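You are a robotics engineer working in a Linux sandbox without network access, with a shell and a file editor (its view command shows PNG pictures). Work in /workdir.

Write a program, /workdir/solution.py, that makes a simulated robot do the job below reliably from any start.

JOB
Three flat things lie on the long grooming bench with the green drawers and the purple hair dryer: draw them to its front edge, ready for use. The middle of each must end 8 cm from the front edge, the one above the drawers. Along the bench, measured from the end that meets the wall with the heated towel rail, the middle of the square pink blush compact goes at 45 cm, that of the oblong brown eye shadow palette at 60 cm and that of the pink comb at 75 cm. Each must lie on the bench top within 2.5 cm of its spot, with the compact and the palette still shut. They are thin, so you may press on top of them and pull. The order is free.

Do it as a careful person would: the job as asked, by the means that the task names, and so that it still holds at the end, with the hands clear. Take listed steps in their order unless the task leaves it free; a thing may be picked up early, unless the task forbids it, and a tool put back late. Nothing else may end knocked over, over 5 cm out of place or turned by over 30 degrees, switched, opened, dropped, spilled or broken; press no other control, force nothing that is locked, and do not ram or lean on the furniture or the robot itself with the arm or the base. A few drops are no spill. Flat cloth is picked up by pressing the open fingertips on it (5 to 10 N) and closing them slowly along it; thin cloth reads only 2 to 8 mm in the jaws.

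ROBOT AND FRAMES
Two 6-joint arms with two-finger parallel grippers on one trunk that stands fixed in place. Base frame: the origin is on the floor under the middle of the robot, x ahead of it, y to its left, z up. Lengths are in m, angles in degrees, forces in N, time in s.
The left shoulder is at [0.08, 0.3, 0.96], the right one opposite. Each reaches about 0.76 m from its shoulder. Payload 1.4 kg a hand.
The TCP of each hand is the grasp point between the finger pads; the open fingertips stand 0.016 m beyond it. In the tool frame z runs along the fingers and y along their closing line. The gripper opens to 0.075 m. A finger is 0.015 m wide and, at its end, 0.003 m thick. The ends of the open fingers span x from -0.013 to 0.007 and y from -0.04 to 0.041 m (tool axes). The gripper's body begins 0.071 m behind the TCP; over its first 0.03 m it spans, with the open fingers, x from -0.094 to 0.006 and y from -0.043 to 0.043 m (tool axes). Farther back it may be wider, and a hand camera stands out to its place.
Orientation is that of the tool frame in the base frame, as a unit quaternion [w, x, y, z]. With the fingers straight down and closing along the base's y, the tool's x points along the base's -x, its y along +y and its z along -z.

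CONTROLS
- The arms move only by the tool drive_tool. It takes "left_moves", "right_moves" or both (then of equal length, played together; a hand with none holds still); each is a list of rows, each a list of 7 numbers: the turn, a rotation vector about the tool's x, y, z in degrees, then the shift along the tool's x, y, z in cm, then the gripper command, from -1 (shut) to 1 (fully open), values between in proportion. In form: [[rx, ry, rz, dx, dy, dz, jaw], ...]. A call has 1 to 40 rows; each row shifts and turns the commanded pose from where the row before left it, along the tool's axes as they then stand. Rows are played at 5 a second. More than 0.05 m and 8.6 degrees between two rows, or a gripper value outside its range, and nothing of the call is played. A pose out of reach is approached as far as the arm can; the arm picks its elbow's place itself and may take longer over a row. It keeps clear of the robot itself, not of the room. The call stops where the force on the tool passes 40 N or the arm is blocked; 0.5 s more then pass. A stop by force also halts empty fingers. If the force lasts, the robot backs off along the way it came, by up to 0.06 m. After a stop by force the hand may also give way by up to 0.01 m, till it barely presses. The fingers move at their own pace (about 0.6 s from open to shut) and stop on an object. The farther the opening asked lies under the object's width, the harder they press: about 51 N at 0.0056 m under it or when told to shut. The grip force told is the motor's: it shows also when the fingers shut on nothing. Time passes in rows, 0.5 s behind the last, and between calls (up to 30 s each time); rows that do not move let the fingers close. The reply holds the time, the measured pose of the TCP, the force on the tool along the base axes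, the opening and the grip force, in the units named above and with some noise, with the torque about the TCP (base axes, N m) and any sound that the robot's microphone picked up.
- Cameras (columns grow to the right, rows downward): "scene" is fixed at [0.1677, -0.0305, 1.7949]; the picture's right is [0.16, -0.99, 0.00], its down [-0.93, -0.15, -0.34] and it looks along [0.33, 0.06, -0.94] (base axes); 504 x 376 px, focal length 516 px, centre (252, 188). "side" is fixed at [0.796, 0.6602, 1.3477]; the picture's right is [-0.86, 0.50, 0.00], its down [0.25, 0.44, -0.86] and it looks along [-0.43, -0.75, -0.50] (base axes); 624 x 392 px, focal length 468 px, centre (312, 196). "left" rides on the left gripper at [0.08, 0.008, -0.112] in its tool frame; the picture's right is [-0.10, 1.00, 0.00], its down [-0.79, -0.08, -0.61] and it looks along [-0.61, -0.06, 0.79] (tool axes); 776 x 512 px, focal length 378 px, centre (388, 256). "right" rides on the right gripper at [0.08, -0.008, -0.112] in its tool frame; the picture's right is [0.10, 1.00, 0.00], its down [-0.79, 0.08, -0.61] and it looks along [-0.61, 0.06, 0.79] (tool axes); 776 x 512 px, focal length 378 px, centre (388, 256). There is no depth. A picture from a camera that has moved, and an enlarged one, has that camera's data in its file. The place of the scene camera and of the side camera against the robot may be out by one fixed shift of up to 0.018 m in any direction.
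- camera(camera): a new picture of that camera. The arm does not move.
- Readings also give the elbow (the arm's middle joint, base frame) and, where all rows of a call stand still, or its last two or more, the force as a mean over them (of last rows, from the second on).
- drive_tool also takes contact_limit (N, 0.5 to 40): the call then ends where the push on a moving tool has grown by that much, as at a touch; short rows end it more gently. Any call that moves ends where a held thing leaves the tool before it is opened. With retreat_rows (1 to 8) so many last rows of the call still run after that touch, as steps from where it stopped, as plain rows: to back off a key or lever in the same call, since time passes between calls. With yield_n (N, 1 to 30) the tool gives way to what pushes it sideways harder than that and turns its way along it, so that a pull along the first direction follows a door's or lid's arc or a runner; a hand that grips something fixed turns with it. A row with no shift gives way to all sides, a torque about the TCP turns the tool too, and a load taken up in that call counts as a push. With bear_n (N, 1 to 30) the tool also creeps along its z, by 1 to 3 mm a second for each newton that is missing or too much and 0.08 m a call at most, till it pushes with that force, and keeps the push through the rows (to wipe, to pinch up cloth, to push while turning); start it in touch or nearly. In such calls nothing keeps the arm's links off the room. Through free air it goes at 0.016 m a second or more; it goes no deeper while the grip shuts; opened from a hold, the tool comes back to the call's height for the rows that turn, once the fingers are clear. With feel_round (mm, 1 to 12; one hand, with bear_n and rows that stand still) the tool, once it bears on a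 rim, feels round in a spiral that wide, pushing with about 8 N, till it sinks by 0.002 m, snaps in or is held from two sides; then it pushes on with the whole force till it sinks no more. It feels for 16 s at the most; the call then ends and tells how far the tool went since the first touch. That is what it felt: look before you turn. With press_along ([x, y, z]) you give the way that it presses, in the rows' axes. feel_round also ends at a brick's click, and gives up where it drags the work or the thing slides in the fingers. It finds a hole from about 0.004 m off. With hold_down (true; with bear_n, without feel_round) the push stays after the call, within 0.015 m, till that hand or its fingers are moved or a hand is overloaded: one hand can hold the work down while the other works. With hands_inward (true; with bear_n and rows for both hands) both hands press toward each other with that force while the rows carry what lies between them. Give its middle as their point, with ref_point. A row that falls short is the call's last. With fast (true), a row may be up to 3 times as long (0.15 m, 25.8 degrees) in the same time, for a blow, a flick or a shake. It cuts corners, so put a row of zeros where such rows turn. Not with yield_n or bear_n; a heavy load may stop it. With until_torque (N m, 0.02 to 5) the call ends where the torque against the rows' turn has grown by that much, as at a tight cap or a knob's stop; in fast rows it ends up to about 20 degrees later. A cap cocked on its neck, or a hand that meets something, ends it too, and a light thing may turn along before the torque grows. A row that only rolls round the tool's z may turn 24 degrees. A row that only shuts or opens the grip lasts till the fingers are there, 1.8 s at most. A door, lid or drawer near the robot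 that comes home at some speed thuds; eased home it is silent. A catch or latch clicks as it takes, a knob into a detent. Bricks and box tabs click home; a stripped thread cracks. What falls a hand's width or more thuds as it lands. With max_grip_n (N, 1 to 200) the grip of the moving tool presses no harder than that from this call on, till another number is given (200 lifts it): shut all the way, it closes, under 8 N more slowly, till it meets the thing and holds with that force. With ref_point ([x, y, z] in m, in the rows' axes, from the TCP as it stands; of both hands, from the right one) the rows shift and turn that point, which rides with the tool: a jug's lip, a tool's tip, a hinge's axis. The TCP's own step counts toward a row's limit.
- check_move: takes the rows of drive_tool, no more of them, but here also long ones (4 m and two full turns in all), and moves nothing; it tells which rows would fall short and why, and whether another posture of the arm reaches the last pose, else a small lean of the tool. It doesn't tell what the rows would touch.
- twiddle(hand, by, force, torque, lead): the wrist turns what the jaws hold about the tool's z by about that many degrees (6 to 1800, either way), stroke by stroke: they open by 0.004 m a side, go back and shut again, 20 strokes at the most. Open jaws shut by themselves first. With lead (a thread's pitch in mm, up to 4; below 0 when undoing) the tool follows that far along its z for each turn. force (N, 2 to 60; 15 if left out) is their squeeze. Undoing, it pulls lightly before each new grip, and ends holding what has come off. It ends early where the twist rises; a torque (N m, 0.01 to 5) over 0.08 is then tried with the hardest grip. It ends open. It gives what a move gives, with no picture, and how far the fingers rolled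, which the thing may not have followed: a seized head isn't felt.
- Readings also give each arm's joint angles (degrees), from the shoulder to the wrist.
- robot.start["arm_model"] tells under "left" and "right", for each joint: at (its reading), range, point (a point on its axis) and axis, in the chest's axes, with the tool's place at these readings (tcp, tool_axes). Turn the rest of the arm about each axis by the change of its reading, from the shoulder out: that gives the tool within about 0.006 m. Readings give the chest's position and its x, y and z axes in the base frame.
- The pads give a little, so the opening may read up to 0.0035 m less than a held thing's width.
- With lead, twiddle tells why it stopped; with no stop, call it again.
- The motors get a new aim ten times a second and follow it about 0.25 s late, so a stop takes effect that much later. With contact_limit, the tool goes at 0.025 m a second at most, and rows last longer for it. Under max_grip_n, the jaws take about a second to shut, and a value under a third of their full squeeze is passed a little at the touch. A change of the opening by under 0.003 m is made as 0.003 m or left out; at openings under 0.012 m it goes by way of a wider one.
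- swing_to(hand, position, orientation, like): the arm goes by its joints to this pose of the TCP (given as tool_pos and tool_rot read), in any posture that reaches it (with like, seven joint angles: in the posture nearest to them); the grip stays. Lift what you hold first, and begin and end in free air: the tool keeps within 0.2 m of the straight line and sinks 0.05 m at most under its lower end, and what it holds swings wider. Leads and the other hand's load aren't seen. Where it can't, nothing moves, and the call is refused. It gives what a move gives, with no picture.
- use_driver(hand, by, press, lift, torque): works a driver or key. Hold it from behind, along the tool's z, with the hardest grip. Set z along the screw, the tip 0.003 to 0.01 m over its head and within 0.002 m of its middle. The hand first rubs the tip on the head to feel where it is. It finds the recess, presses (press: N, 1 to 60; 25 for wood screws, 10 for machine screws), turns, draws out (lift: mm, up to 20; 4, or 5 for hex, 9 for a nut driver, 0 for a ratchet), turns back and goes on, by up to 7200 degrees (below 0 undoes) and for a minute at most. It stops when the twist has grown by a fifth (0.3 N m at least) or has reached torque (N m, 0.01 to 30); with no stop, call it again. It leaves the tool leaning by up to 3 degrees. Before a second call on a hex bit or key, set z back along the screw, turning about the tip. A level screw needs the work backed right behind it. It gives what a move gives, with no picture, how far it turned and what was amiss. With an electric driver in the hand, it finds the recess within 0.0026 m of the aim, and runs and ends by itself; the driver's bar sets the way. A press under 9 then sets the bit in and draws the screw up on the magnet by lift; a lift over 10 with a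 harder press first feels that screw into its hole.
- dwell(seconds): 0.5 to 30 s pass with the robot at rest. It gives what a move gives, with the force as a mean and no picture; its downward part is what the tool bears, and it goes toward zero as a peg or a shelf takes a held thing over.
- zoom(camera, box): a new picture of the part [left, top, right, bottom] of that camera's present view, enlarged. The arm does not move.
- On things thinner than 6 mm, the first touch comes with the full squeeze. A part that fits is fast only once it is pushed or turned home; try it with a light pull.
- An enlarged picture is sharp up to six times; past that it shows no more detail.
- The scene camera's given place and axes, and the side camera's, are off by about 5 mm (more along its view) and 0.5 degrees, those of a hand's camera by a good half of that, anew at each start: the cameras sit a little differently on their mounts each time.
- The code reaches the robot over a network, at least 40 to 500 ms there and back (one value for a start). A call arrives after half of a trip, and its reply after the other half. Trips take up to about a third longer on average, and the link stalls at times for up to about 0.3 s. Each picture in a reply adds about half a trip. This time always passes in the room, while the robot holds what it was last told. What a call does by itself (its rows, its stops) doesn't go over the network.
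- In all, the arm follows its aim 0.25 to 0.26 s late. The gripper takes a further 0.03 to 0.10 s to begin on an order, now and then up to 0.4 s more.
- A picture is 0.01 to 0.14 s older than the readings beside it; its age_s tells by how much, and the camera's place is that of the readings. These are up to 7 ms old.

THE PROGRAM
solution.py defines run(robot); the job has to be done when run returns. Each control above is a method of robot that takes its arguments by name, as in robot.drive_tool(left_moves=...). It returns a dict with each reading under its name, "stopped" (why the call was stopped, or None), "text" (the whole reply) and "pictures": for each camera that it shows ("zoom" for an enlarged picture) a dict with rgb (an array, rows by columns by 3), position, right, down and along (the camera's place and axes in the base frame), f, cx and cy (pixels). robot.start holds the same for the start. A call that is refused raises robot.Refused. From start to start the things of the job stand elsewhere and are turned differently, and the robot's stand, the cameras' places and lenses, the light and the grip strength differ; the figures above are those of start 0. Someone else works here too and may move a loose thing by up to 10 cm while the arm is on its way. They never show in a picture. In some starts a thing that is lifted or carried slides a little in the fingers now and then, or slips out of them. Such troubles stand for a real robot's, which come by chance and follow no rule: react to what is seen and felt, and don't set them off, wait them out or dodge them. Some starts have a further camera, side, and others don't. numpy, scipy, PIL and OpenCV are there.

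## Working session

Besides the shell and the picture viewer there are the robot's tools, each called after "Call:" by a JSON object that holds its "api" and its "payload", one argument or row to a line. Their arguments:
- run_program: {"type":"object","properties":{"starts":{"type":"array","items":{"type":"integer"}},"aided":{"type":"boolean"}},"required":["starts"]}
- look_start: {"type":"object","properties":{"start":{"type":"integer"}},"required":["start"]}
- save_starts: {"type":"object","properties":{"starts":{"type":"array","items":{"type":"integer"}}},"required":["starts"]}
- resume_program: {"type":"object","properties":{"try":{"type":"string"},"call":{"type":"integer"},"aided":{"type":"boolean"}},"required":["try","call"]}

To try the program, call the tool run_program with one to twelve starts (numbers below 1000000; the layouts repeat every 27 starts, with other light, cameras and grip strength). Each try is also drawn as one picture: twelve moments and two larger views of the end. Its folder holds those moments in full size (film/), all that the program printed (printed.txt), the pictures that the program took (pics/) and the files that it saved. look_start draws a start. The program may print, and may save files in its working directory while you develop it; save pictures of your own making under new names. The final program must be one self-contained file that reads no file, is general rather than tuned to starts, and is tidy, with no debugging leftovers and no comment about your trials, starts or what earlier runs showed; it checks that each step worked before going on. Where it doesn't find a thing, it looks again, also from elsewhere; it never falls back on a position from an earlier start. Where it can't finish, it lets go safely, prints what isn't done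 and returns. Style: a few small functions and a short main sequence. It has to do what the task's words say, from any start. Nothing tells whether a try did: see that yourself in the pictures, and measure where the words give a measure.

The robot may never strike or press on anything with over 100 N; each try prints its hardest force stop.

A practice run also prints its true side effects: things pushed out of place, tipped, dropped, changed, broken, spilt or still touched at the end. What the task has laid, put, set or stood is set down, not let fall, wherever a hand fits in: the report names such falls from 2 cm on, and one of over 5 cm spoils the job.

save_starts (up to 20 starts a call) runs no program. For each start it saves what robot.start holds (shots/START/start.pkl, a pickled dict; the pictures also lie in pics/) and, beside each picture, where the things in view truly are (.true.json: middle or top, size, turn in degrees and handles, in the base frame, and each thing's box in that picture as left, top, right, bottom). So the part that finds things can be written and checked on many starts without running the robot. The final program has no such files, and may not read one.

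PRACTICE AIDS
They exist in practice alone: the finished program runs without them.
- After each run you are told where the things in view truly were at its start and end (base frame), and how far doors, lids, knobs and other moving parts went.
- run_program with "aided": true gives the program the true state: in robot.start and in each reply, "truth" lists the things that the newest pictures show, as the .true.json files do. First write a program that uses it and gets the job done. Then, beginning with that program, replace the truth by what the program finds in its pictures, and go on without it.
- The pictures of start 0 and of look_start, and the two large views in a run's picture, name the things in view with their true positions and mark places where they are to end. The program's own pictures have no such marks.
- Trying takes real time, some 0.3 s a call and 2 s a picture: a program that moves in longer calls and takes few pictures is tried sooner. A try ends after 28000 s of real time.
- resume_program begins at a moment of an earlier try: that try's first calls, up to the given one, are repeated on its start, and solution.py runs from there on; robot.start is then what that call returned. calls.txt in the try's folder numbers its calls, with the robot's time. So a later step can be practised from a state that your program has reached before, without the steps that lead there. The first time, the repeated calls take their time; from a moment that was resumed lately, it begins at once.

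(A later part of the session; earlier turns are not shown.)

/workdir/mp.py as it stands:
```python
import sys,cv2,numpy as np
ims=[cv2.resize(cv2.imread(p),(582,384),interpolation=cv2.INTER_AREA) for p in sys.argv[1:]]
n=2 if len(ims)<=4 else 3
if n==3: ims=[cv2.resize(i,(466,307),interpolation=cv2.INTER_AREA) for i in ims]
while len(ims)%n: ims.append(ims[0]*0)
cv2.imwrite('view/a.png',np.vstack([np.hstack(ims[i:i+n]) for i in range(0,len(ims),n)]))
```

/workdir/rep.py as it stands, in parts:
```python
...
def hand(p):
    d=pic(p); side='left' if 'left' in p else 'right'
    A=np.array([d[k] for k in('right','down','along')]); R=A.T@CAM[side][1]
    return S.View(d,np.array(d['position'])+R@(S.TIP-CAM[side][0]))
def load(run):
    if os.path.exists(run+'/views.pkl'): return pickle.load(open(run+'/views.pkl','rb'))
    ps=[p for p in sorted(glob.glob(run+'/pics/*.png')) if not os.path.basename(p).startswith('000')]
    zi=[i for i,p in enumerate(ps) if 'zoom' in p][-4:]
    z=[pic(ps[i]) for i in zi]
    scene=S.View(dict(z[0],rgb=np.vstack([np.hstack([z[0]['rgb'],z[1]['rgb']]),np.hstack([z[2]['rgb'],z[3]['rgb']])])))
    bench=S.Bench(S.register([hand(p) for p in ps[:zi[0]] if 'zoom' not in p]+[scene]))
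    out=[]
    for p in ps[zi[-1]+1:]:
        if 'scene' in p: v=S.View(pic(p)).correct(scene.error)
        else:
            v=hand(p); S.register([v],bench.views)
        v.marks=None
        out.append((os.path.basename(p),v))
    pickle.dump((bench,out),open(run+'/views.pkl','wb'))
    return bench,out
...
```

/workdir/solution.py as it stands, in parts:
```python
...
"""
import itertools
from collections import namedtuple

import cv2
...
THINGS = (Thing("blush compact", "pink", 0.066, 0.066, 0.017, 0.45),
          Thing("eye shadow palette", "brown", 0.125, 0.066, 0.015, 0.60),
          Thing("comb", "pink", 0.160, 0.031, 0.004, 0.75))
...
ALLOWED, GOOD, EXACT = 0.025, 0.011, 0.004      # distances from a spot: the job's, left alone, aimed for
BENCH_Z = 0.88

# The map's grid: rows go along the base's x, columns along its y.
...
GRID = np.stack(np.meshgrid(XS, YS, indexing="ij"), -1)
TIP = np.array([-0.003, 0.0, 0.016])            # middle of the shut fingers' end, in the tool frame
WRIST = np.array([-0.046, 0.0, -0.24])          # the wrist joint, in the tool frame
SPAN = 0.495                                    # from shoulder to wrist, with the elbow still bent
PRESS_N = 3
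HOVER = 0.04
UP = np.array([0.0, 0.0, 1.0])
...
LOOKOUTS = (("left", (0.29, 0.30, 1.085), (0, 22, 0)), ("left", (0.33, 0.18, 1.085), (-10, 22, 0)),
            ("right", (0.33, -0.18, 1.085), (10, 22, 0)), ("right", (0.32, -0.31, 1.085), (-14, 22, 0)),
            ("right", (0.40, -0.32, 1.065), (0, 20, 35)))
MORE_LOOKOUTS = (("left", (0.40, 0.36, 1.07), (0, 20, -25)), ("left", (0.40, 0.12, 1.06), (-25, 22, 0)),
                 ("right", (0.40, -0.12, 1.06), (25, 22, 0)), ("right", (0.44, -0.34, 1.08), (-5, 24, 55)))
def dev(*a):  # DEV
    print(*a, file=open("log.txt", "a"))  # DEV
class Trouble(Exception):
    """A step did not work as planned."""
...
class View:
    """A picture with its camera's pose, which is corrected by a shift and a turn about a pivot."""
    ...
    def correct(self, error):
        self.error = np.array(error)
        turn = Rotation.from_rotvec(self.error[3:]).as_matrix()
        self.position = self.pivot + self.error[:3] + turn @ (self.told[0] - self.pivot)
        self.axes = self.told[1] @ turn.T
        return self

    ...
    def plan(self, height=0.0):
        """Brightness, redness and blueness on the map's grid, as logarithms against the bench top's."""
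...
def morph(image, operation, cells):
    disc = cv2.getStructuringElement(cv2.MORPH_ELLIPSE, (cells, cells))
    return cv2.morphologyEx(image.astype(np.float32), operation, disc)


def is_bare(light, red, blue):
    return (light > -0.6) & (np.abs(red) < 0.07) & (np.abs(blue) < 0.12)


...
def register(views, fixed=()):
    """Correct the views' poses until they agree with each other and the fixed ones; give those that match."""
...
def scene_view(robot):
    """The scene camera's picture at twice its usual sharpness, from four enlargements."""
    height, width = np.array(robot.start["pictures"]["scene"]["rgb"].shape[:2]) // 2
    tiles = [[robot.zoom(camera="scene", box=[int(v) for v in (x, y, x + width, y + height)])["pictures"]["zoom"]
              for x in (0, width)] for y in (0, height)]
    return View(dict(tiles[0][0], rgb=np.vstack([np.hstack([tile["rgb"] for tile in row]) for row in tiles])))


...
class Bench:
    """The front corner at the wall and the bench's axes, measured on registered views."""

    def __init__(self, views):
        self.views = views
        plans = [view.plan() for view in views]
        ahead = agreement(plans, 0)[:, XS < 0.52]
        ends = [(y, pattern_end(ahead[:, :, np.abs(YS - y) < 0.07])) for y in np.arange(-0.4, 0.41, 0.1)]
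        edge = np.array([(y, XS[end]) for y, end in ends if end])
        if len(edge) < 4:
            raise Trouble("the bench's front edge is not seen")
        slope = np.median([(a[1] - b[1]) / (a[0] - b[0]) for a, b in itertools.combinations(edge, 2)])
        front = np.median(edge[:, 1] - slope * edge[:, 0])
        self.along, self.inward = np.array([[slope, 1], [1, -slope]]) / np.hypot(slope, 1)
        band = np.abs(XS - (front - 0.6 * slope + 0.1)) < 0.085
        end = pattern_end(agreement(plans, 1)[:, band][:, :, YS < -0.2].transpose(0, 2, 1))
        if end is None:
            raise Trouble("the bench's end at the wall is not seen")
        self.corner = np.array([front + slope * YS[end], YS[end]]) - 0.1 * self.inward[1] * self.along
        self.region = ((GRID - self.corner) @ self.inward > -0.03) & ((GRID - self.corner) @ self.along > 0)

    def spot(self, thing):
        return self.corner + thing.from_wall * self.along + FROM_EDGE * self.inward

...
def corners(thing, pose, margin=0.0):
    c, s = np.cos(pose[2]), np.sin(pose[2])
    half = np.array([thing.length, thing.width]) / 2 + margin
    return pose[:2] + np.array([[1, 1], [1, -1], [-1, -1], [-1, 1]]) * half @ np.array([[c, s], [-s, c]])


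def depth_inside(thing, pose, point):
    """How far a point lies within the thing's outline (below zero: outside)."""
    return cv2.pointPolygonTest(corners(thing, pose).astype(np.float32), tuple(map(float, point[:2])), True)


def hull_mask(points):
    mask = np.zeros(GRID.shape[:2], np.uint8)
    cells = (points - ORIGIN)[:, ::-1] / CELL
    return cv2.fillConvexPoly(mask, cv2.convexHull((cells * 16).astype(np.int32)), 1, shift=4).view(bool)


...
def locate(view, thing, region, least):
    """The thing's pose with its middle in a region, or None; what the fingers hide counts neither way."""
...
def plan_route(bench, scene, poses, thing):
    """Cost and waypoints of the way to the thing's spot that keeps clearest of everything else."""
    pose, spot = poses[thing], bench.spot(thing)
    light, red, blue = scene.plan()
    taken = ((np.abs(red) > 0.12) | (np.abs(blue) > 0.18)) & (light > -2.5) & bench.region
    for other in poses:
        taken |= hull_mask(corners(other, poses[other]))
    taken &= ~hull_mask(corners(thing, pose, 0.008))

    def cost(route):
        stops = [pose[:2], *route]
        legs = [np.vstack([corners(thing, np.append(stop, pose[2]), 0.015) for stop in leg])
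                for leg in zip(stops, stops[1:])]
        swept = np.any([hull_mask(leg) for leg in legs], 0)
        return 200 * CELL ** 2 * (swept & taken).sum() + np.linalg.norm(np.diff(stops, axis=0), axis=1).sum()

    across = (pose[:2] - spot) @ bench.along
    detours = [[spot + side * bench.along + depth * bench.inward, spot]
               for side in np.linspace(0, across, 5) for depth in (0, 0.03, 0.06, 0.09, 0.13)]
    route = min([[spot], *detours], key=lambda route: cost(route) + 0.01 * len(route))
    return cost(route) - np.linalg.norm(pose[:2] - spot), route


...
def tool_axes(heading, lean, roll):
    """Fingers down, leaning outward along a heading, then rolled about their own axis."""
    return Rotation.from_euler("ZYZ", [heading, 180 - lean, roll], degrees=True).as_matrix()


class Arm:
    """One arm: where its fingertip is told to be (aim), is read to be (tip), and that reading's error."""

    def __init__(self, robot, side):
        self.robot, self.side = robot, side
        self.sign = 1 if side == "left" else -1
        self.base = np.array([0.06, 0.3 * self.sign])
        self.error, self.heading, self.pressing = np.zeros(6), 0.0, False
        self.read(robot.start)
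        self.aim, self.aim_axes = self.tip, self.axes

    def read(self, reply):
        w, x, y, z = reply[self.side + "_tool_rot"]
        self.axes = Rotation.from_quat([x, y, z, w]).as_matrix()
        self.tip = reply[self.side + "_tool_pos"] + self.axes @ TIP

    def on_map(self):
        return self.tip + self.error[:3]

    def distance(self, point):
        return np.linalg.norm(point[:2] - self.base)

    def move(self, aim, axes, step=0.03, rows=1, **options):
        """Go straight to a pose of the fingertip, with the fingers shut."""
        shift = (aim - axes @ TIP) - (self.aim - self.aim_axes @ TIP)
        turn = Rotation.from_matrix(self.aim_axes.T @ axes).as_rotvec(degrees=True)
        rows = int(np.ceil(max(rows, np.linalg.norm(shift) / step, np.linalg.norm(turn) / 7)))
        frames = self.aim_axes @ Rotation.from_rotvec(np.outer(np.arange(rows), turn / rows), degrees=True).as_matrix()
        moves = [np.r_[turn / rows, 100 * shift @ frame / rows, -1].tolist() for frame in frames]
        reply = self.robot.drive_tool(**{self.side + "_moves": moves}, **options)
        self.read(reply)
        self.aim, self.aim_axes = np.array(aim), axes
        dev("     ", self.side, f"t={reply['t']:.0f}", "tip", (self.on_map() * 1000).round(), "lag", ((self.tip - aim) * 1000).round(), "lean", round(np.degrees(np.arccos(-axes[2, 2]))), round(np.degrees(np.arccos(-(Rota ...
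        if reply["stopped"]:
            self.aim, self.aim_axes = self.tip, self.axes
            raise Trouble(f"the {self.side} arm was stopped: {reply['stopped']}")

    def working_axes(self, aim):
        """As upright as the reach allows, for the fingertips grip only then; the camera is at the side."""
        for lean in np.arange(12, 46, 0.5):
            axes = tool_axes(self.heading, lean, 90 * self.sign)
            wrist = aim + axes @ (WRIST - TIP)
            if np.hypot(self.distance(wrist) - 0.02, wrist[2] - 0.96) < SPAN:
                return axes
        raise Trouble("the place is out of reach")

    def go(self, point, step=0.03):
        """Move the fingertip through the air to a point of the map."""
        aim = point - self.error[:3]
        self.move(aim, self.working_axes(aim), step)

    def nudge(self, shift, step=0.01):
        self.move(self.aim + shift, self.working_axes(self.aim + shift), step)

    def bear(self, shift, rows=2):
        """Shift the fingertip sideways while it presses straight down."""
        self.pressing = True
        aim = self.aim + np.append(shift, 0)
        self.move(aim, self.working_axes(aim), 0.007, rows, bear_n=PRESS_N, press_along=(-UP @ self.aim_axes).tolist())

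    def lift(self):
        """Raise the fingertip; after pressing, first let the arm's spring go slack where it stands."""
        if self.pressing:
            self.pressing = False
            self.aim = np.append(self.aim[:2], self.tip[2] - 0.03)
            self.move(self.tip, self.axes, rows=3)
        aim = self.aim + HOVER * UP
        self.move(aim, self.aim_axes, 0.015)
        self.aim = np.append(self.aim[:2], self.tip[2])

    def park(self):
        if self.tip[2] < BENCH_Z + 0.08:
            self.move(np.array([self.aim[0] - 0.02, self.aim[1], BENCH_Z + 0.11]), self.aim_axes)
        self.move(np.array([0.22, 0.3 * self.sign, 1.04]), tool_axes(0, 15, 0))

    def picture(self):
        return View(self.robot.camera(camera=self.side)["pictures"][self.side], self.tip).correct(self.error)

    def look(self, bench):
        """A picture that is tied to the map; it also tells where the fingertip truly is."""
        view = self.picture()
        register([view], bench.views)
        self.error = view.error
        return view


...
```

View /workdir/view/a.png

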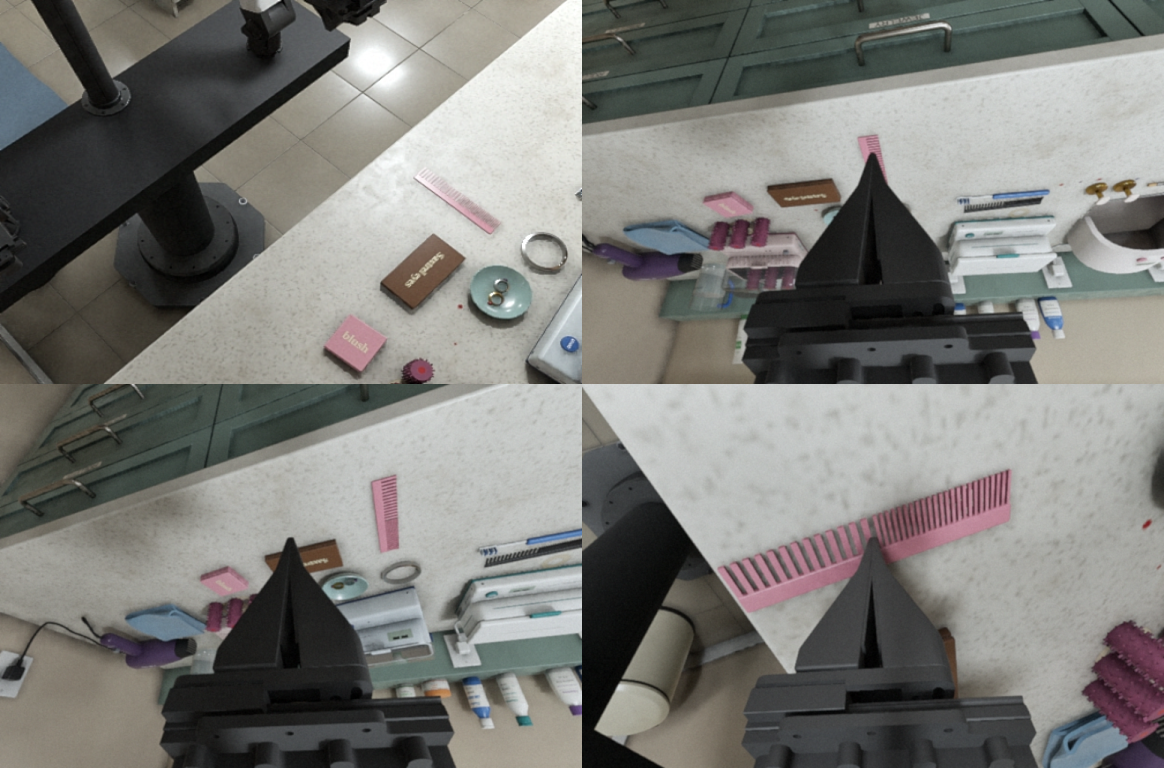

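```bash
cd /workdir && python3 - <<'E'
s=open('solution.py').read()
def rep(a,b):
    global s
    assert s.count(a)==1,a
    s=s.replace(a,b)
rep('''import itertools
from collections import namedtuple
''','''import contextlib
import itertools
from collections import Counter, namedtuple
''')
rep('''BENCH_Z = 0.88
''','''TRIES = 5                                       # for each thing
BENCH_Z = 0.88
''')
rep('''    def __init__(self, views):
        self.views = views
        plans = [view.plan() for view in views]
''','''    def __init__(self, scene, hand_views):
        self.scene, self.views = scene, register([scene, *hand_views])
        if scene not in self.views:
            raise Trouble("the pictures do not match each other")
        plans = [view.plan() for view in self.views]
''')
rep('''((GRID - self.corner) @ self.inward > -0.03)''','''((GRID - self.corner) @ self.inward > 0.01)''')
rep('''    light, red, blue = scene.plan()
    taken = ((np.abs(red) > 0.12) | (np.abs(blue) > 0.18)) & (light > -2.5) & bench.region
    for other in poses:
        taken |= hull_mask(corners(other, poses[other]))
    taken &= ~hull_mask(corners(thing, pose, 0.008))
''','''    plan = scene.plan()
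    taken = (morph(~is_bare(*plan) & (plan[0] > -9), cv2.MORPH_OPEN, 5) > 0) & bench.region
    for other in poses:
        taken &= ~hull_mask(corners(other, poses[other], 0.016))
    for other in poses.keys() - {thing}:
        taken |= hull_mask(corners(other, poses[other]))
''')
i=s.index('class Arm:')
s=s[:i]+'''class Arm:
    """One arm: where its fingertip is told to be (aim), is read to be (tip), and that reading's error."""

    def __init__(self, robot, side):
        self.robot, self.side = robot, side
        self.sign = 1 if side == "left" else -1
        self.base = np.array([0.06, 0.3 * self.sign])
        self.error, self.heading, self.roll, self.pressing = np.zeros(6), 0.0, 0.0, False
        self.read(robot.start)
        self.aim, self.aim_axes = self.tip, self.axes

    def read(self, reply):
        w, x, y, z = reply[self.side + "_tool_rot"]
        self.axes = Rotation.from_quat([x, y, z, w]).as_matrix()
        self.tip = reply[self.side + "_tool_pos"] + self.axes @ TIP

    def on_map(self):
        return self.tip + self.error[:3]

    def distance(self, point):
        return np.linalg.norm(point[:2] - self.base)

    def move(self, aim, axes, step=0.03, rows=1, **options):
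        """Go straight to a pose of the fingertip, with the fingers shut."""
        shift = (aim - axes @ TIP) - (self.aim - self.aim_axes @ TIP)
        turn = Rotation.from_matrix(self.aim_axes.T @ axes).as_rotvec(degrees=True)
        rows = int(np.ceil(max(rows, np.linalg.norm(shift) / step, np.linalg.norm(turn) / 7)))
        frames = self.aim_axes @ Rotation.from_rotvec(np.outer(np.arange(rows), turn / rows), degrees=True).as_matrix()
        moves = [np.r_[turn / rows, 100 * shift @ frame / rows, -1].tolist() for frame in frames]
        reply = self.robot.drive_tool(**{self.side + "_moves": moves}, **options)
        self.read(reply)
        self.aim, self.aim_axes = np.array(aim), axes
        dev("     ", self.side, f"t={reply['t']:.0f}", "tip", (self.on_map() * 1000).round(), "lag", ((self.tip - aim) * 1000).round(), "lean", round(np.degrees(np.arccos(-axes[2, 2]))), round(np.degrees(np.arccos(-(Rotation.from_rotvec(self.error[3:]).as_matrix() @ self.axes)[2, 2]))), "F", reply[self.side + "_force"], "q", np.round(reply[self.side + "_joint angles"]).astype(int), bool(options))  # DEV
        if reply["stopped"]:
            self.aim, self.aim_axes, self.pressing = self.tip, self.axes, False
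            raise Trouble(f"the {self.side} arm was stopped: {reply['stopped']}")

    def working_axes(self, aim):
        """As upright as the reach allows, for the fingertips grip only then."""
        for lean in np.arange(12, 46, 0.5):
            axes = tool_axes(self.heading, lean, self.roll)
            wrist = aim + axes @ (WRIST - TIP)
            if np.hypot(self.distance(wrist) - 0.02, wrist[2] - 0.96) < SPAN:
                return axes
        raise Trouble("the place is out of reach")

    def go(self, point, step):
        """Move the fingertip through the air to a point of the map."""
        aim = point - self.error[:3]
        self.move(aim, self.working_axes(aim), step)

    def nudge(self, shift):
        self.move(self.aim + shift, self.working_axes(self.aim + shift), 0.01)

    def bear(self, shift, rows=2):
        """Shift the fingertip sideways while it presses straight down."""
        aim = self.aim + np.append(shift, 0)
        axes = self.working_axes(aim)
        self.pressing = True
        self.move(aim, axes, 0.007, rows, bear_n=PRESS_N, press_along=(-UP @ self.aim_axes).tolist())

    def let_go(self):
        """Pressing has sunk the aim: bring it back to the fingertip, so that rising drags nothing along."""
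        self.pressing = False
        self.aim = np.append(self.aim[:2], self.tip[2] - 0.03)
        self.move(self.tip, self.axes, rows=3)
        self.move(self.aim + HOVER * UP, self.aim_axes, 0.015)
        self.aim = np.append(self.aim[:2], self.tip[2])

    def park(self):
        """Rise from the bench and wait in front of it, out of the scene camera's way."""
        if self.pressing:
            self.let_go()
        if self.tip[2] < BENCH_Z + 0.08:
            self.move(np.array([self.aim[0] - 0.01, self.aim[1], BENCH_Z + 0.11]), self.aim_axes)
        self.move(np.array([0.22, 0.3 * self.sign, 1.04]), tool_axes(0, 15, 0))

    def picture(self):
        return View(self.robot.camera(camera=self.side)["pictures"][self.side], self.tip).correct(self.error)

    def look(self, bench):
        """A picture that is tied to the map, or None; it also tells where the fingertip truly is."""
        view = self.picture()
        if not register([view], bench.views):
            return None
        self.error = view.error
        return view


# ---------------------------------------------------------------- the job

def tour(arms, lookouts):
    """Bring the hands to their lookouts in turn and yield the arm that stands at each."""
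    for side, group in itertools.groupby(lookouts, key=lambda lookout: lookout[0]):
        for _, point, angles in group:
            arms[side].move(np.array(point), tool_axes(*angles))
            yield arms[side]
        arms[side].park()


def survey(robot, arms):
    """Map the bench top and measure its edges, with further pictures where the first do not do."""
    views = []
    for lookouts in (LOOKOUTS, MORE_LOOKOUTS):
        views += [arm.picture() for arm in tour(arms, lookouts)]
        try:
            return Bench(scene_view(robot), views)
        except Trouble as trouble:
            print("Survey:", trouble)
    raise Trouble("the bench could not be measured")


def find_things(robot, arms, bench):
    """The scene camera's view and the poses of the things; the hands look for those that it misses."""
    scene = View(robot.camera(camera="scene")["pictures"]["scene"]).correct(bench.scene.error)
    poses = {thing: locate(scene, thing, bench.region, 0.7) for thing in THINGS}
    for lookout in (*LOOKOUTS[1:4], LOOKOUTS[0], *MORE_LOOKOUTS[:3]):
        missing = [thing for thing in THINGS if poses[thing] is None]
        for arm in tour(arms, [lookout] if missing else []):
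            view = arm.look(bench)
            poses.update({thing: locate(view, thing, bench.region, 0.7) for thing in missing if view})
    return scene, {thing: pose for thing, pose in poses.items() if pose is not None}


def sight(arm, bench, thing):
    """The pose of the thing under the hand."""
    view = arm.look(bench)
    pose = view and locate(view, thing, np.linalg.norm(GRID - arm.on_map()[:2], axis=2) < 0.06, 0.45)
    if pose is None:
        raise Trouble(f"the {thing.name} is not seen under the hand")
    dev("    sight", thing.name, (pose[:2] * 1000).round(), round(np.degrees(pose[2])), "miss", round(1000 * bench.miss(thing, pose)), "tip", (arm.on_map() * 1000).round(), "err", (arm.error[:3] * 1000).round(), np.degrees(arm.error[3:]).round(1))  # DEV
    return pose


def press_point(arm, thing, pose):
    """The middle of the thing's top, or where that is far off, a nearer point that is well on it."""
    toward = (arm.base - pose[:2]) / arm.distance(pose)
    points = pose[:2] + np.outer(np.linspace(0, np.clip(arm.distance(pose) - 0.55, 0, 0.03), 7), toward)
    points = [point for point in points if depth_inside(thing, pose, point) >= min(thing.width / 2 - 0.003, 0.019)]
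    return np.append(points[-1], BENCH_Z + thing.height)


def press(arm, bench, thing, pose):
    """Put the fingertip on the thing, seen there at the last moment, and press."""
    point = press_point(arm, thing, pose)
    arm.heading = np.degrees(np.arctan2(*(point[:2] - arm.base)[::-1]))
    arm.go(point + [-0.03, 0, 0.09], 0.03)
    arm.go(point + HOVER * UP, 0.015)
    for height in (HOVER / 2, 0.008):
        seen = sight(arm, bench, thing)
        if np.linalg.norm(seen[:2] - pose[:2]) > 0.012:
            raise Trouble(f"the {thing.name} has moved")
        arm.nudge(press_point(arm, thing, seen) + height * UP - arm.on_map())
    arm.bear(np.zeros(2), rows=12)


def slide(arm, shift):
    """Move the pressing fingertip by a shift; it trails its aim, so go on until it is read to be there."""
    target, level = arm.tip[:2] + shift, arm.tip[2]
    for _ in range(12):
        gap = target - arm.tip[:2]
        if np.linalg.norm(gap) < 0.003:
            return
        arm.bear(gap * min(1, 0.035 / np.linalg.norm(gap)))
        if arm.tip[2] < level - 0.011:
            raise Trouble("the fingertip slid off")
        if np.linalg.norm(arm.aim[:2] - arm.tip[:2]) > 0.08:
            raise Trouble("the fingertip is held back")


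def pull(arm, bench, thing, route):
    """Pull the pressed thing along the route in short stretches, with a look after each."""
    pose = sight(arm, bench, thing)
    for waypoint in route:
        for _ in range(5):
            gap = waypoint - pose[:2]
            if np.linalg.norm(gap) < (EXACT if waypoint is route[-1] else GOOD):
                break
            if depth_inside(thing, pose, arm.on_map()) < 0.002:
                raise Trouble(f"the fingertip is not well on the {thing.name}")
            slide(arm, gap * min(1, 0.09 / np.linalg.norm(gap)))
            pose = sight(arm, bench, thing)


def draw(arms, bench, thing, pose, route, failures):
    """One try with the arm that reaches best; after two failures its camera looks from the other side."""
    arm = min(arms.values(), key=lambda arm: max(arm.distance(pose), arm.distance(route[-1])))
    arm.roll = 90 * arm.sign * (-1) ** (failures // 2)
    print(f"Drawing the {thing.name} with the {arm.side} hand.")
    try:
        press(arm, bench, thing, pose)
        pull(arm, bench, thing, route)
    except Trouble as trouble:
        print("Letting go:", trouble)
    arm.park()


def draw_all(robot, arms, bench):
    """Draw whichever thing has the clearest way until all are seen on their spots; give their poses."""
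    tries = Counter()
    while True:
        scene, poses = find_things(robot, arms, bench)
        routes = {thing: plan_route(bench, scene, poses, thing) for thing in poses
                  if bench.miss(thing, poses[thing]) > GOOD and tries[thing] < TRIES}
        dev("    routes", {t.name: (round(float(c), 3), np.round(r, 3).tolist()) for t, (c, r) in routes.items()})  # DEV
        if not routes:
            return poses
        thing = min(routes, key=lambda thing: routes[thing][0])
        draw(arms, bench, thing, poses[thing], routes[thing][1], tries[thing])
        tries[thing] += 1


def report(bench, poses):
    for thing in THINGS:
        if thing not in poses:
            print(f"NOT DONE: the {thing.name} was not found.")
        else:
            miss = bench.miss(thing, poses[thing])
            print(f"{'Done' if miss < ALLOWED else 'NOT DONE'}: the {thing.name} lies {100 * miss:.1f} cm from its spot.")


def run(robot):
    arms = {side: Arm(robot, side) for side in ("left", "right")}
    try:
        for arm in arms.values():
            arm.park()
        bench = survey(robot, arms)
        dev("    corner", bench.corner.round(4), bench.along.round(4))  # DEV
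        report(bench, draw_all(robot, arms, bench))
    except (Trouble, robot.Refused) as trouble:
        print("NOT DONE: the things are not all on their spots:", trouble)
        for arm in arms.values():
            with contextlib.suppress(Trouble, robot.Refused):
                arm.park()
'''
open('solution.py','w').write(s)
r=open('rep.py').read()
r=r.replace("S.Bench(S.register([hand(p) for p in ps[:zi[0]] if 'zoom' not in p]+[scene]))","S.Bench(scene,[hand(p) for p in ps[:zi[0]] if 'zoom' not in p])")
open('rep.py','w').write(r)
E
python3 -c "import solution"
cat > ev7.py <<'E'
# best false score: true place excluded
import sys,numpy as np,rep,solution as S
sc=[]
S.dev=lambda *a:sc.append(round(float(a[-1]),2)) if 'locate' in a[0] else None
for run in sys.argv[1:]:
    b,o=rep.load(run); v0=o[0][1]
    poses={t:S.locate(v0,t,b.region,0.2) for t in S.THINGS}
    for v in [v0]+b.views:
        out=[]
        for t in S.THINGS:
            near=np.linalg.norm(S.GRID-poses[t][:2],axis=2)<0.08
            S.locate(v,t,b.region&near,2); S.locate(v,t,b.region&~near,2); out.append(tuple(sc[-2:]))
        print(run[-8:],out)
E
python3 ev7.py runs/010_start0 runs/011_start14 > /tmp/a & python3 ev7.py runs/011_start20 runs/011_start6 > /tmp/b; wait; cat /tmp/a /tmp/b
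```

```text
0_start0 [(0.99, 0.12), (0.96, 0.0), (0.99, 0.13)]
0_start0 [(0.69, 0.31), (0.93, 0.03), (0.93, 0.31)]
0_start0 [(0.72, 0.23), (0.89, 0.04), (1.0, 0.32)]
0_start0 [(0.29, 0.36), (0.95, 0.01), (1.0, 0.35)]
0_start0 [(0.82, 0.21), (0.56, 0.01), (0.0, 0.25)]
0_start0 [(0.89, 0.14), (0.0, 0.0), (0.0, 0.37)]
0_start0 [(0.98, 0.07), (0.98, 0.01), (1.0, 0.14)]
_start14 [(1.0, 0.16), (0.96, 0.04), (1.0, 0.18)]
_start14 [(0.14, 0.26), (0.95, 0.0), (1.0, 0.22)]
_start14 [(0.89, 0.27), (0.96, 0.06), (1.0, 0.24)]
_start14 [(0.96, 0.32), (0.94, 0.17), (1.0, 0.19)]
_start14 [(0.96, 0.32), (0.88, 0.02), (0.0, 0.5)]
_start14 [(0.98, 0.27), (0.16, 0.0), (0.0, 0.51)]
_start14 [(0.99, 0.13), (0.99, 0.06), (1.0, 0.19)]
_start20 [(0.99, 0.11), (0.95, 0.0), (0.99, 0.22)]
_start20 [(0.65, 0.24), (0.98, 0.01), (1.0, 0.44)]
_start20 [(0.81, 0.3), (0.99, 0.01), (1.0, 0.24)]
_start20 [(0.97, 0.27), (0.92, 0.14), (1.0, 0.15)]
_start20 [(0.98, 0.28), (0.77, 0.0), (0.0, 0.39)]
_start20 [(0.99, 0.29), (0.16, 0.03), (0.0, 0.52)]
_start20 [(0.97, 0.19), (0.96, 0.0), (1.0, 0.26)]
1_start6 [(0.98, 0.0), (0.82, 0.0), (0.3, 0.2)]
1_start6 [(0.82, 0.34), (0.92, 0.03), (0.43, 0.26)]
1_start6 [(0.91, 0.28), (0.58, 0.03), (1.0, 0.35)]
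1_start6 [(0.91, 0.08), (0.93, 0.03), (1.0, 0.24)]
1_start6 [(0.91, 0.17), (0.22, 0.01), (0.0, 0.16)]
1_start6 [(0.81, 0.26), (0.0, 0.01), (0.0, 0.26)]
1_start6 [(0.97, 0.16), (0.86, 0.0), (0.51, 0.21)]
```

Call:
{"api": "run_program", "payload": {
  "starts": [3,14,20,25]
}}

```text
start 3: the program ran to its end; ended at 143 s after 89 calls; force stops 0; side effects: none; picture: runs/012_start3/film.png
truly, at the start (base frame, m): blush compact middle [0.589, -0.181, 0.885], turned 101.0 degrees; brown eye shadow palette middle [0.607, 0.044, 0.884], turned -90.0 degrees; pink comb middle [0.541, 0.27, 0.882], turned -180.0 degrees; blush compact lid middle [0.589, -0.181, 0.894], turned to -0.0 degrees (shut 0.0, open 125.0); clips drawer middle [0.595, -0.281, 0.752], slid to 0.0 (shut 0.0, open 0.39); combs drawer middle [0.595, 0.328, 0.752], slid to 0.0 (shut 0.0, open 0.39); outlet tester middle [0.49, -0.561, 0.999], turned -180.0 degrees; brown eye shadow palette lid middle [0.607, 0.044, 0.892], turned to -0.0 degrees (shut 0.0, open 125.0); silver bangle middle [0.71, 0.28, 0.885], turned 180.0 degrees; silver ring with a purple stone middle [0.701, 0.184, 0.887], turned -170.0 degrees; rollers drawer middle [0.594, -0.281, 0.589], slid to 0.0 (shut 0.0, open 0.39); jewelry drawer middle [0.594, 0.328, 0.589], slid to 0.0 (shut 0.0, open 0.39); blue washcloth middle [0.726, -0.266, 0.892], its own corners [[0.796, -0.201, 0.883], [0.787, -0.195, 0.888], [0.781, -0.189, 0.894], [0.794, -0.211, 0.899]], 28% lying open; ring dish middle [0.705, 0.17, 0.89], turned -180.0 degrees; gold ring with a red stone middle [0.709, 0.156, 0.887], turned -10.0 degrees; hair dryer plug middle [0.62, -0.571, 0.992], turned -180.0 degrees
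truly, at the end (base frame, m): blush compact middle [0.483, -0.132, 0.885], turned 101.0 degrees; brown eye shadow palette middle [0.483, 0.017, 0.884], turned -89.0 degrees; pink comb middle [0.482, 0.166, 0.882], turned -180.0 degrees; blush compact lid middle [0.483, -0.132, 0.894], turned to -0.0 degrees (shut 0.0, open 125.0); outlet tester middle [0.49, -0.561, 0.999], turned -180.0 degrees; bench outlet reset button middle [0.482, -0.583, 1.021], slid to -0.0 (shut 0.0, open 0.003); bench outlet test button middle [0.499, -0.583, 1.021], slid to -0.0 (shut 0.0, open 0.003); brown eye shadow palette lid middle [0.483, 0.017, 0.892], turned to -0.0 degrees (shut 0.0, open 125.0)
truly, parts that move: blush compact lid turns from 0 (shut) to 125 (open) degrees: -0 at the start, -0 to -0 on the way, -0 at the end; clips drawer slides from 0 (shut) to 390 (open) mm: 0 at the start, 0 to 0 on the way, 0 at the end; combs drawer slides from 0 (shut) to 390 (open) mm: 0 at the start, 0 to 0 on the way, 0 at the end; brown eye shadow palette lid turns from 0 (shut) to 125 (open) degrees: -0 at the start, -0 to -0 on the way, -0 at the end; rollers drawer slides from 0 (shut) to 390 (open) mm: 0 at the start, 0 to 0 on the way, 0 at the end; jewelry drawer slides from 0 (shut) to 390 (open) mm: 0 at the start, 0 to 0 on the way, 0 at the end; bench outlet reset button slides from 0 (shut) to 3 (open) mm: -0 at the start, -0 to -0 on the way, -0 at the end; bench outlet test button slides from 0 (shut) to 3 (open) mm: -0 at the start, -0 to -0 on the way, -0 at the end
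Drawing the blush compact with the right hand.
Drawing the eye shadow palette with the left hand.
Drawing the comb with the left hand.
Letting go: the comb has moved
Drawing the comb with the left hand.
Done: the blush compact lies 0.2 cm from its spot.
Done: the eye shadow palette lies 0.2 cm from its spot.
Done: the comb lies 0.2 cm from its spot.

start 14: the program ran to its end; ended at 132 s after 81 calls; force stops 0; side effects: none; picture: runs/012_start14/film.png
truly, at the start (base frame, m): blush compact middle [0.516, -0.226, 0.885], turned 85.0 degrees; brown eye shadow palette middle [0.536, -0.005, 0.884], turned -90.0 degrees; pink comb middle [0.514, 0.225, 0.882], turned -180.0 degrees; blush compact lid middle [0.516, -0.226, 0.894], turned to -0.0 degrees (shut 0.0, open 125.0); combs drawer middle [0.545, 0.228, 0.752], slid to 0.0 (shut 0.0, open 0.39); clips drawer middle [0.545, -0.381, 0.752], slid to 0.0 (shut 0.0, open 0.39); blue toothbrush middle [0.64, 0.399, 0.887], turned -92.0 degrees; hot roller middle [0.65, -0.22, 0.91], turned -180.0 degrees; hot roller middle [0.65, -0.17, 0.91], turned -180.0 degrees; silver bangle middle [0.66, 0.18, 0.885], turned 180.0 degrees; blue washcloth middle [0.676, -0.366, 0.892], its own corners [[0.746, -0.301, 0.883], [0.737, -0.295, 0.888], [0.731, -0.289, 0.894], [0.744, -0.311, 0.899]], 28% lying open; brown eye shadow palette lid middle [0.536, -0.005, 0.892], turned to -0.0 degrees (shut 0.0, open 125.0); jewelry drawer middle [0.544, 0.228, 0.589], slid to 0.0 (shut 0.0, open 0.39); rollers drawer middle [0.544, -0.381, 0.589], slid to 0.0 (shut 0.0, open 0.39); hot roller middle [0.65, -0.12, 0.91], turned -180.0 degrees; black comb middle [0.685, 0.41, 0.882], turned -87.0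 degrees
truly, at the end (base frame, m): blush compact middle [0.434, -0.227, 0.885], turned 85.0 degrees; brown eye shadow palette middle [0.433, -0.074, 0.884], turned -90.0 degrees; pink comb middle [0.434, 0.077, 0.882], turned 180.0 degrees; blush compact lid middle [0.434, -0.227, 0.894], turned to -0.0 degrees (shut 0.0, open 125.0); brown eye shadow palette lid middle [0.433, -0.074, 0.892], turned to -0.0 degrees (shut 0.0, open 125.0); outlet tester middle [0.44, -0.661, 0.999], turned -180.0 degrees
truly, parts that move: blush compact lid turns from 0 (shut) to 125 (open) degrees: -0 at the start, -0 to -0 on the way, -0 at the end; combs drawer slides from 0 (shut) to 390 (open) mm: 0 at the start, 0 to 0 on the way, 0 at the end; clips drawer slides from 0 (shut) to 390 (open) mm: 0 at the start, 0 to 0 on the way, 0 at the end; brown eye shadow palette lid turns from 0 (shut) to 125 (open) degrees: -0 at the start, -0 to -0 on the way, -0 at the end; jewelry drawer slides from 0 (shut) to 390 (open) mm: 0 at the start, 0 to 0 on the way, 0 at the end; rollers drawer slides from 0 (shut) to 390 (open) mm: 0 at the start, 0 to 0 on the way, 0 at the end; bench outlet test button slides from 0 (shut) to 3 (open) mm: -0 at the start, -0 to -0 on the way, -0 at the end; hair dryer switch slides from 0 (shut) to 22 (open) mm: 0 at the start, 0 to 0 on the way, 0 at the end
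Drawing the blush compact with the right hand.
Drawing the eye shadow palette with the right hand.
Drawing the comb with the left hand.
Done: the blush compact lies 0.2 cm from its spot.
Done: the eye shadow palette lies 0.3 cm from its spot.
Done: the comb lies 0.3 cm from its spot.

start 20: the program ran to its end; ended at 136 s after 92 calls; force stops 0; side effects: none; picture: runs/012_start20/film.png
truly, at the start (base frame, m): blush compact middle [0.542, -0.243, 0.885], turned 89.0 degrees; brown eye shadow palette middle [0.555, 0.011, 0.884], turned -90.0 degrees; pink comb middle [0.519, 0.213, 0.882], turned -180.0 degrees; blush compact lid middle [0.542, -0.243, 0.894], turned to -0.0 degrees (shut 0.0, open 125.0); combs drawer middle [0.545, 0.228, 0.752], slid to 0.0 (shut 0.0, open 0.39); clips drawer middle [0.545, -0.381, 0.752], slid to 0.0 (shut 0.0, open 0.39); blue toothbrush middle [0.64, 0.399, 0.887], turned -92.0 degrees; hot roller middle [0.65, -0.22, 0.91], turned -180.0 degrees; hot roller middle [0.65, -0.17, 0.91], turned -180.0 degrees; blue washcloth middle [0.676, -0.366, 0.892], its own corners [[0.746, -0.301, 0.883], [0.737, -0.295, 0.888], [0.731, -0.289, 0.894], [0.744, -0.311, 0.899]], 28% lying open; silver bangle middle [0.66, 0.18, 0.885], turned 180.0 degrees; brown eye shadow palette lid middle [0.555, 0.011, 0.892], turned to -0.0 degrees (shut 0.0, open 125.0); jewelry drawer middle [0.544, 0.228, 0.589], slid to 0.0 (shut 0.0, open 0.39); rollers drawer middle [0.544, -0.381, 0.589], slid to 0.0 (shut 0.0, open 0.39); hot roller middle [0.65, -0.12, 0.91], turned -180.0 degrees; outlet tester middle [0.44, -0.661, 0.999], turned -180.0 degrees
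truly, at the end (base frame, m): blush compact middle [0.431, -0.226, 0.885], turned 89.0 degrees; brown eye shadow palette middle [0.431, -0.077, 0.884], turned -88.0 degrees; pink comb middle [0.431, 0.074, 0.882], turned 180.0 degrees; blush compact lid middle [0.431, -0.226, 0.894], turned to -0.0 degrees (shut 0.0, open 125.0); brown eye shadow palette lid middle [0.431, -0.077, 0.892], turned to -0.0 degrees (shut 0.0, open 125.0); outlet tester middle [0.44, -0.661, 0.999], turned -180.0 degrees
truly, parts that move: blush compact lid turns from 0 (shut) to 125 (open) degrees: -0 at the start, -0 to -0 on the way, -0 at the end; combs drawer slides from 0 (shut) to 390 (open) mm: 0 at the start, 0 to 0 on the way, 0 at the end; clips drawer slides from 0 (shut) to 390 (open) mm: 0 at the start, 0 to 0 on the way, 0 at the end; brown eye shadow palette lid turns from 0 (shut) to 125 (open) degrees: -0 at the start, -0 to -0 on the way, -0 at the end; jewelry drawer slides from 0 (shut) to 390 (open) mm: 0 at the start, 0 to 0 on the way, 0 at the end; rollers drawer slides from 0 (shut) to 390 (open) mm: 0 at the start, 0 to 0 on the way, 0 at the end; hair dryer switch slides from 0 (shut) to 22 (open) mm: 0 at the start, 0 to 0 on the way, 0 at the end; bench outlet test button slides from 0 (shut) to 3 (open) mm: -0 at the start, -0 to -0 on the way, -0 at the end
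Drawing the blush compact with the right hand.
Drawing the eye shadow palette with the left hand.
Drawing the comb with the left hand.
Done: the blush compact lies 0.3 cm from its spot.
Done: the eye shadow palette lies 0.3 cm from its spot.
Done: the comb lies 0.2 cm from its spot.

start 25: the program ran to its end; ended at 143 s after 87 calls; force stops 0; side effects: none; picture: runs/012_start25/film.png
truly, at the start (base frame, m): blush compact middle [0.516, -0.168, 0.885], turned -78.0 degrees; grooming bench top [0.65, 0.532, 0.88], turned -180.0 degrees; brown eye shadow palette middle [0.549, 0.025, 0.884], turned -90.0 degrees; pink comb middle [0.481, 0.135, 0.882], turned -180.0 degrees; blush compact lid middle [0.516, -0.168, 0.894], turned to -0.0 degrees (shut 0.0, open 125.0); clips drawer middle [0.545, -0.381, 0.752], slid to 0.0 (shut 0.0, open 0.39); combs drawer middle [0.545, 0.228, 0.752], slid to 0.0 (shut 0.0, open 0.39); blue toothbrush middle [0.64, 0.399, 0.887], turned -92.0 degrees; hot roller middle [0.65, -0.22, 0.91], turned -180.0 degrees; brown eye shadow palette lid middle [0.549, 0.025, 0.892], turned to -0.0 degrees (shut 0.0, open 125.0); hot roller middle [0.65, -0.17, 0.91], turned -180.0 degrees; blue washcloth middle [0.676, -0.366, 0.892], its own corners [[0.746, -0.301, 0.883], [0.737, -0.295, 0.888], [0.731, -0.289, 0.894], [0.744, -0.311, 0.899]], 28% lying open; silver bangle middle [0.66, 0.18, 0.885], turned 180.0 degrees; rollers drawer middle [0.544, -0.381, 0.589], slid to 0.0 (shut 0.0, open 0.39); hot roller middle [0.65, -0.12, 0.91], turned -180.0 degrees; jewelry drawer middle [0.544, 0.228, 0.589], slid to 0.0 (shut 0.0, open 0.39)
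truly, at the end (base frame, m): blush compact middle [0.435, -0.228, 0.885], turned -79.0 degrees; brown eye shadow palette middle [0.432, -0.081, 0.884], turned -90.0 degrees; pink comb middle [0.434, 0.069, 0.882], turned 180.0 degrees; blush compact lid middle [0.435, -0.228, 0.894], turned to -0.0 degrees (shut 0.0, open 125.0); brown eye shadow palette lid middle [0.432, -0.081, 0.892], turned to -0.0 degrees (shut 0.0, open 125.0); outlet tester middle [0.44, -0.661, 0.999], turned -180.0 degrees
truly, parts that move: blush compact lid turns from 0 (shut) to 125 (open) degrees: -0 at the start, -0 to -0 on the way, -0 at the end; clips drawer slides from 0 (shut) to 390 (open) mm: 0 at the start, 0 to 0 on the way, 0 at the end; combs drawer slides from 0 (shut) to 390 (open) mm: 0 at the start, 0 to 0 on the way, 0 at the end; brown eye shadow palette lid turns from 0 (shut) to 125 (open) degrees: -0 at the start, -0 to -0 on the way, -0 at the end; rollers drawer slides from 0 (shut) to 390 (open) mm: 0 at the start, 0 to 0 on the way, 0 at the end; jewelry drawer slides from 0 (shut) to 390 (open) mm: 0 at the start, 0 to 0 on the way, 0 at the end; bench outlet test button slides from 0 (shut) to 3 (open) mm: -0 at the start, -0 to -0 on the way, -0 at the end; hair dryer switch slides from 0 (shut) to 22 (open) mm: 0 at the start, 0 to 0 on the way, 0 at the end
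Drawing the blush compact with the right hand.
Drawing the eye shadow palette with the left hand.
Drawing the comb with the left hand.
Done: the blush compact lies 0.2 cm from its spot.
Done: the eye shadow palette lies 0.2 cm from its spot.
Done: the comb lies 0.2 cm from its spot.
```

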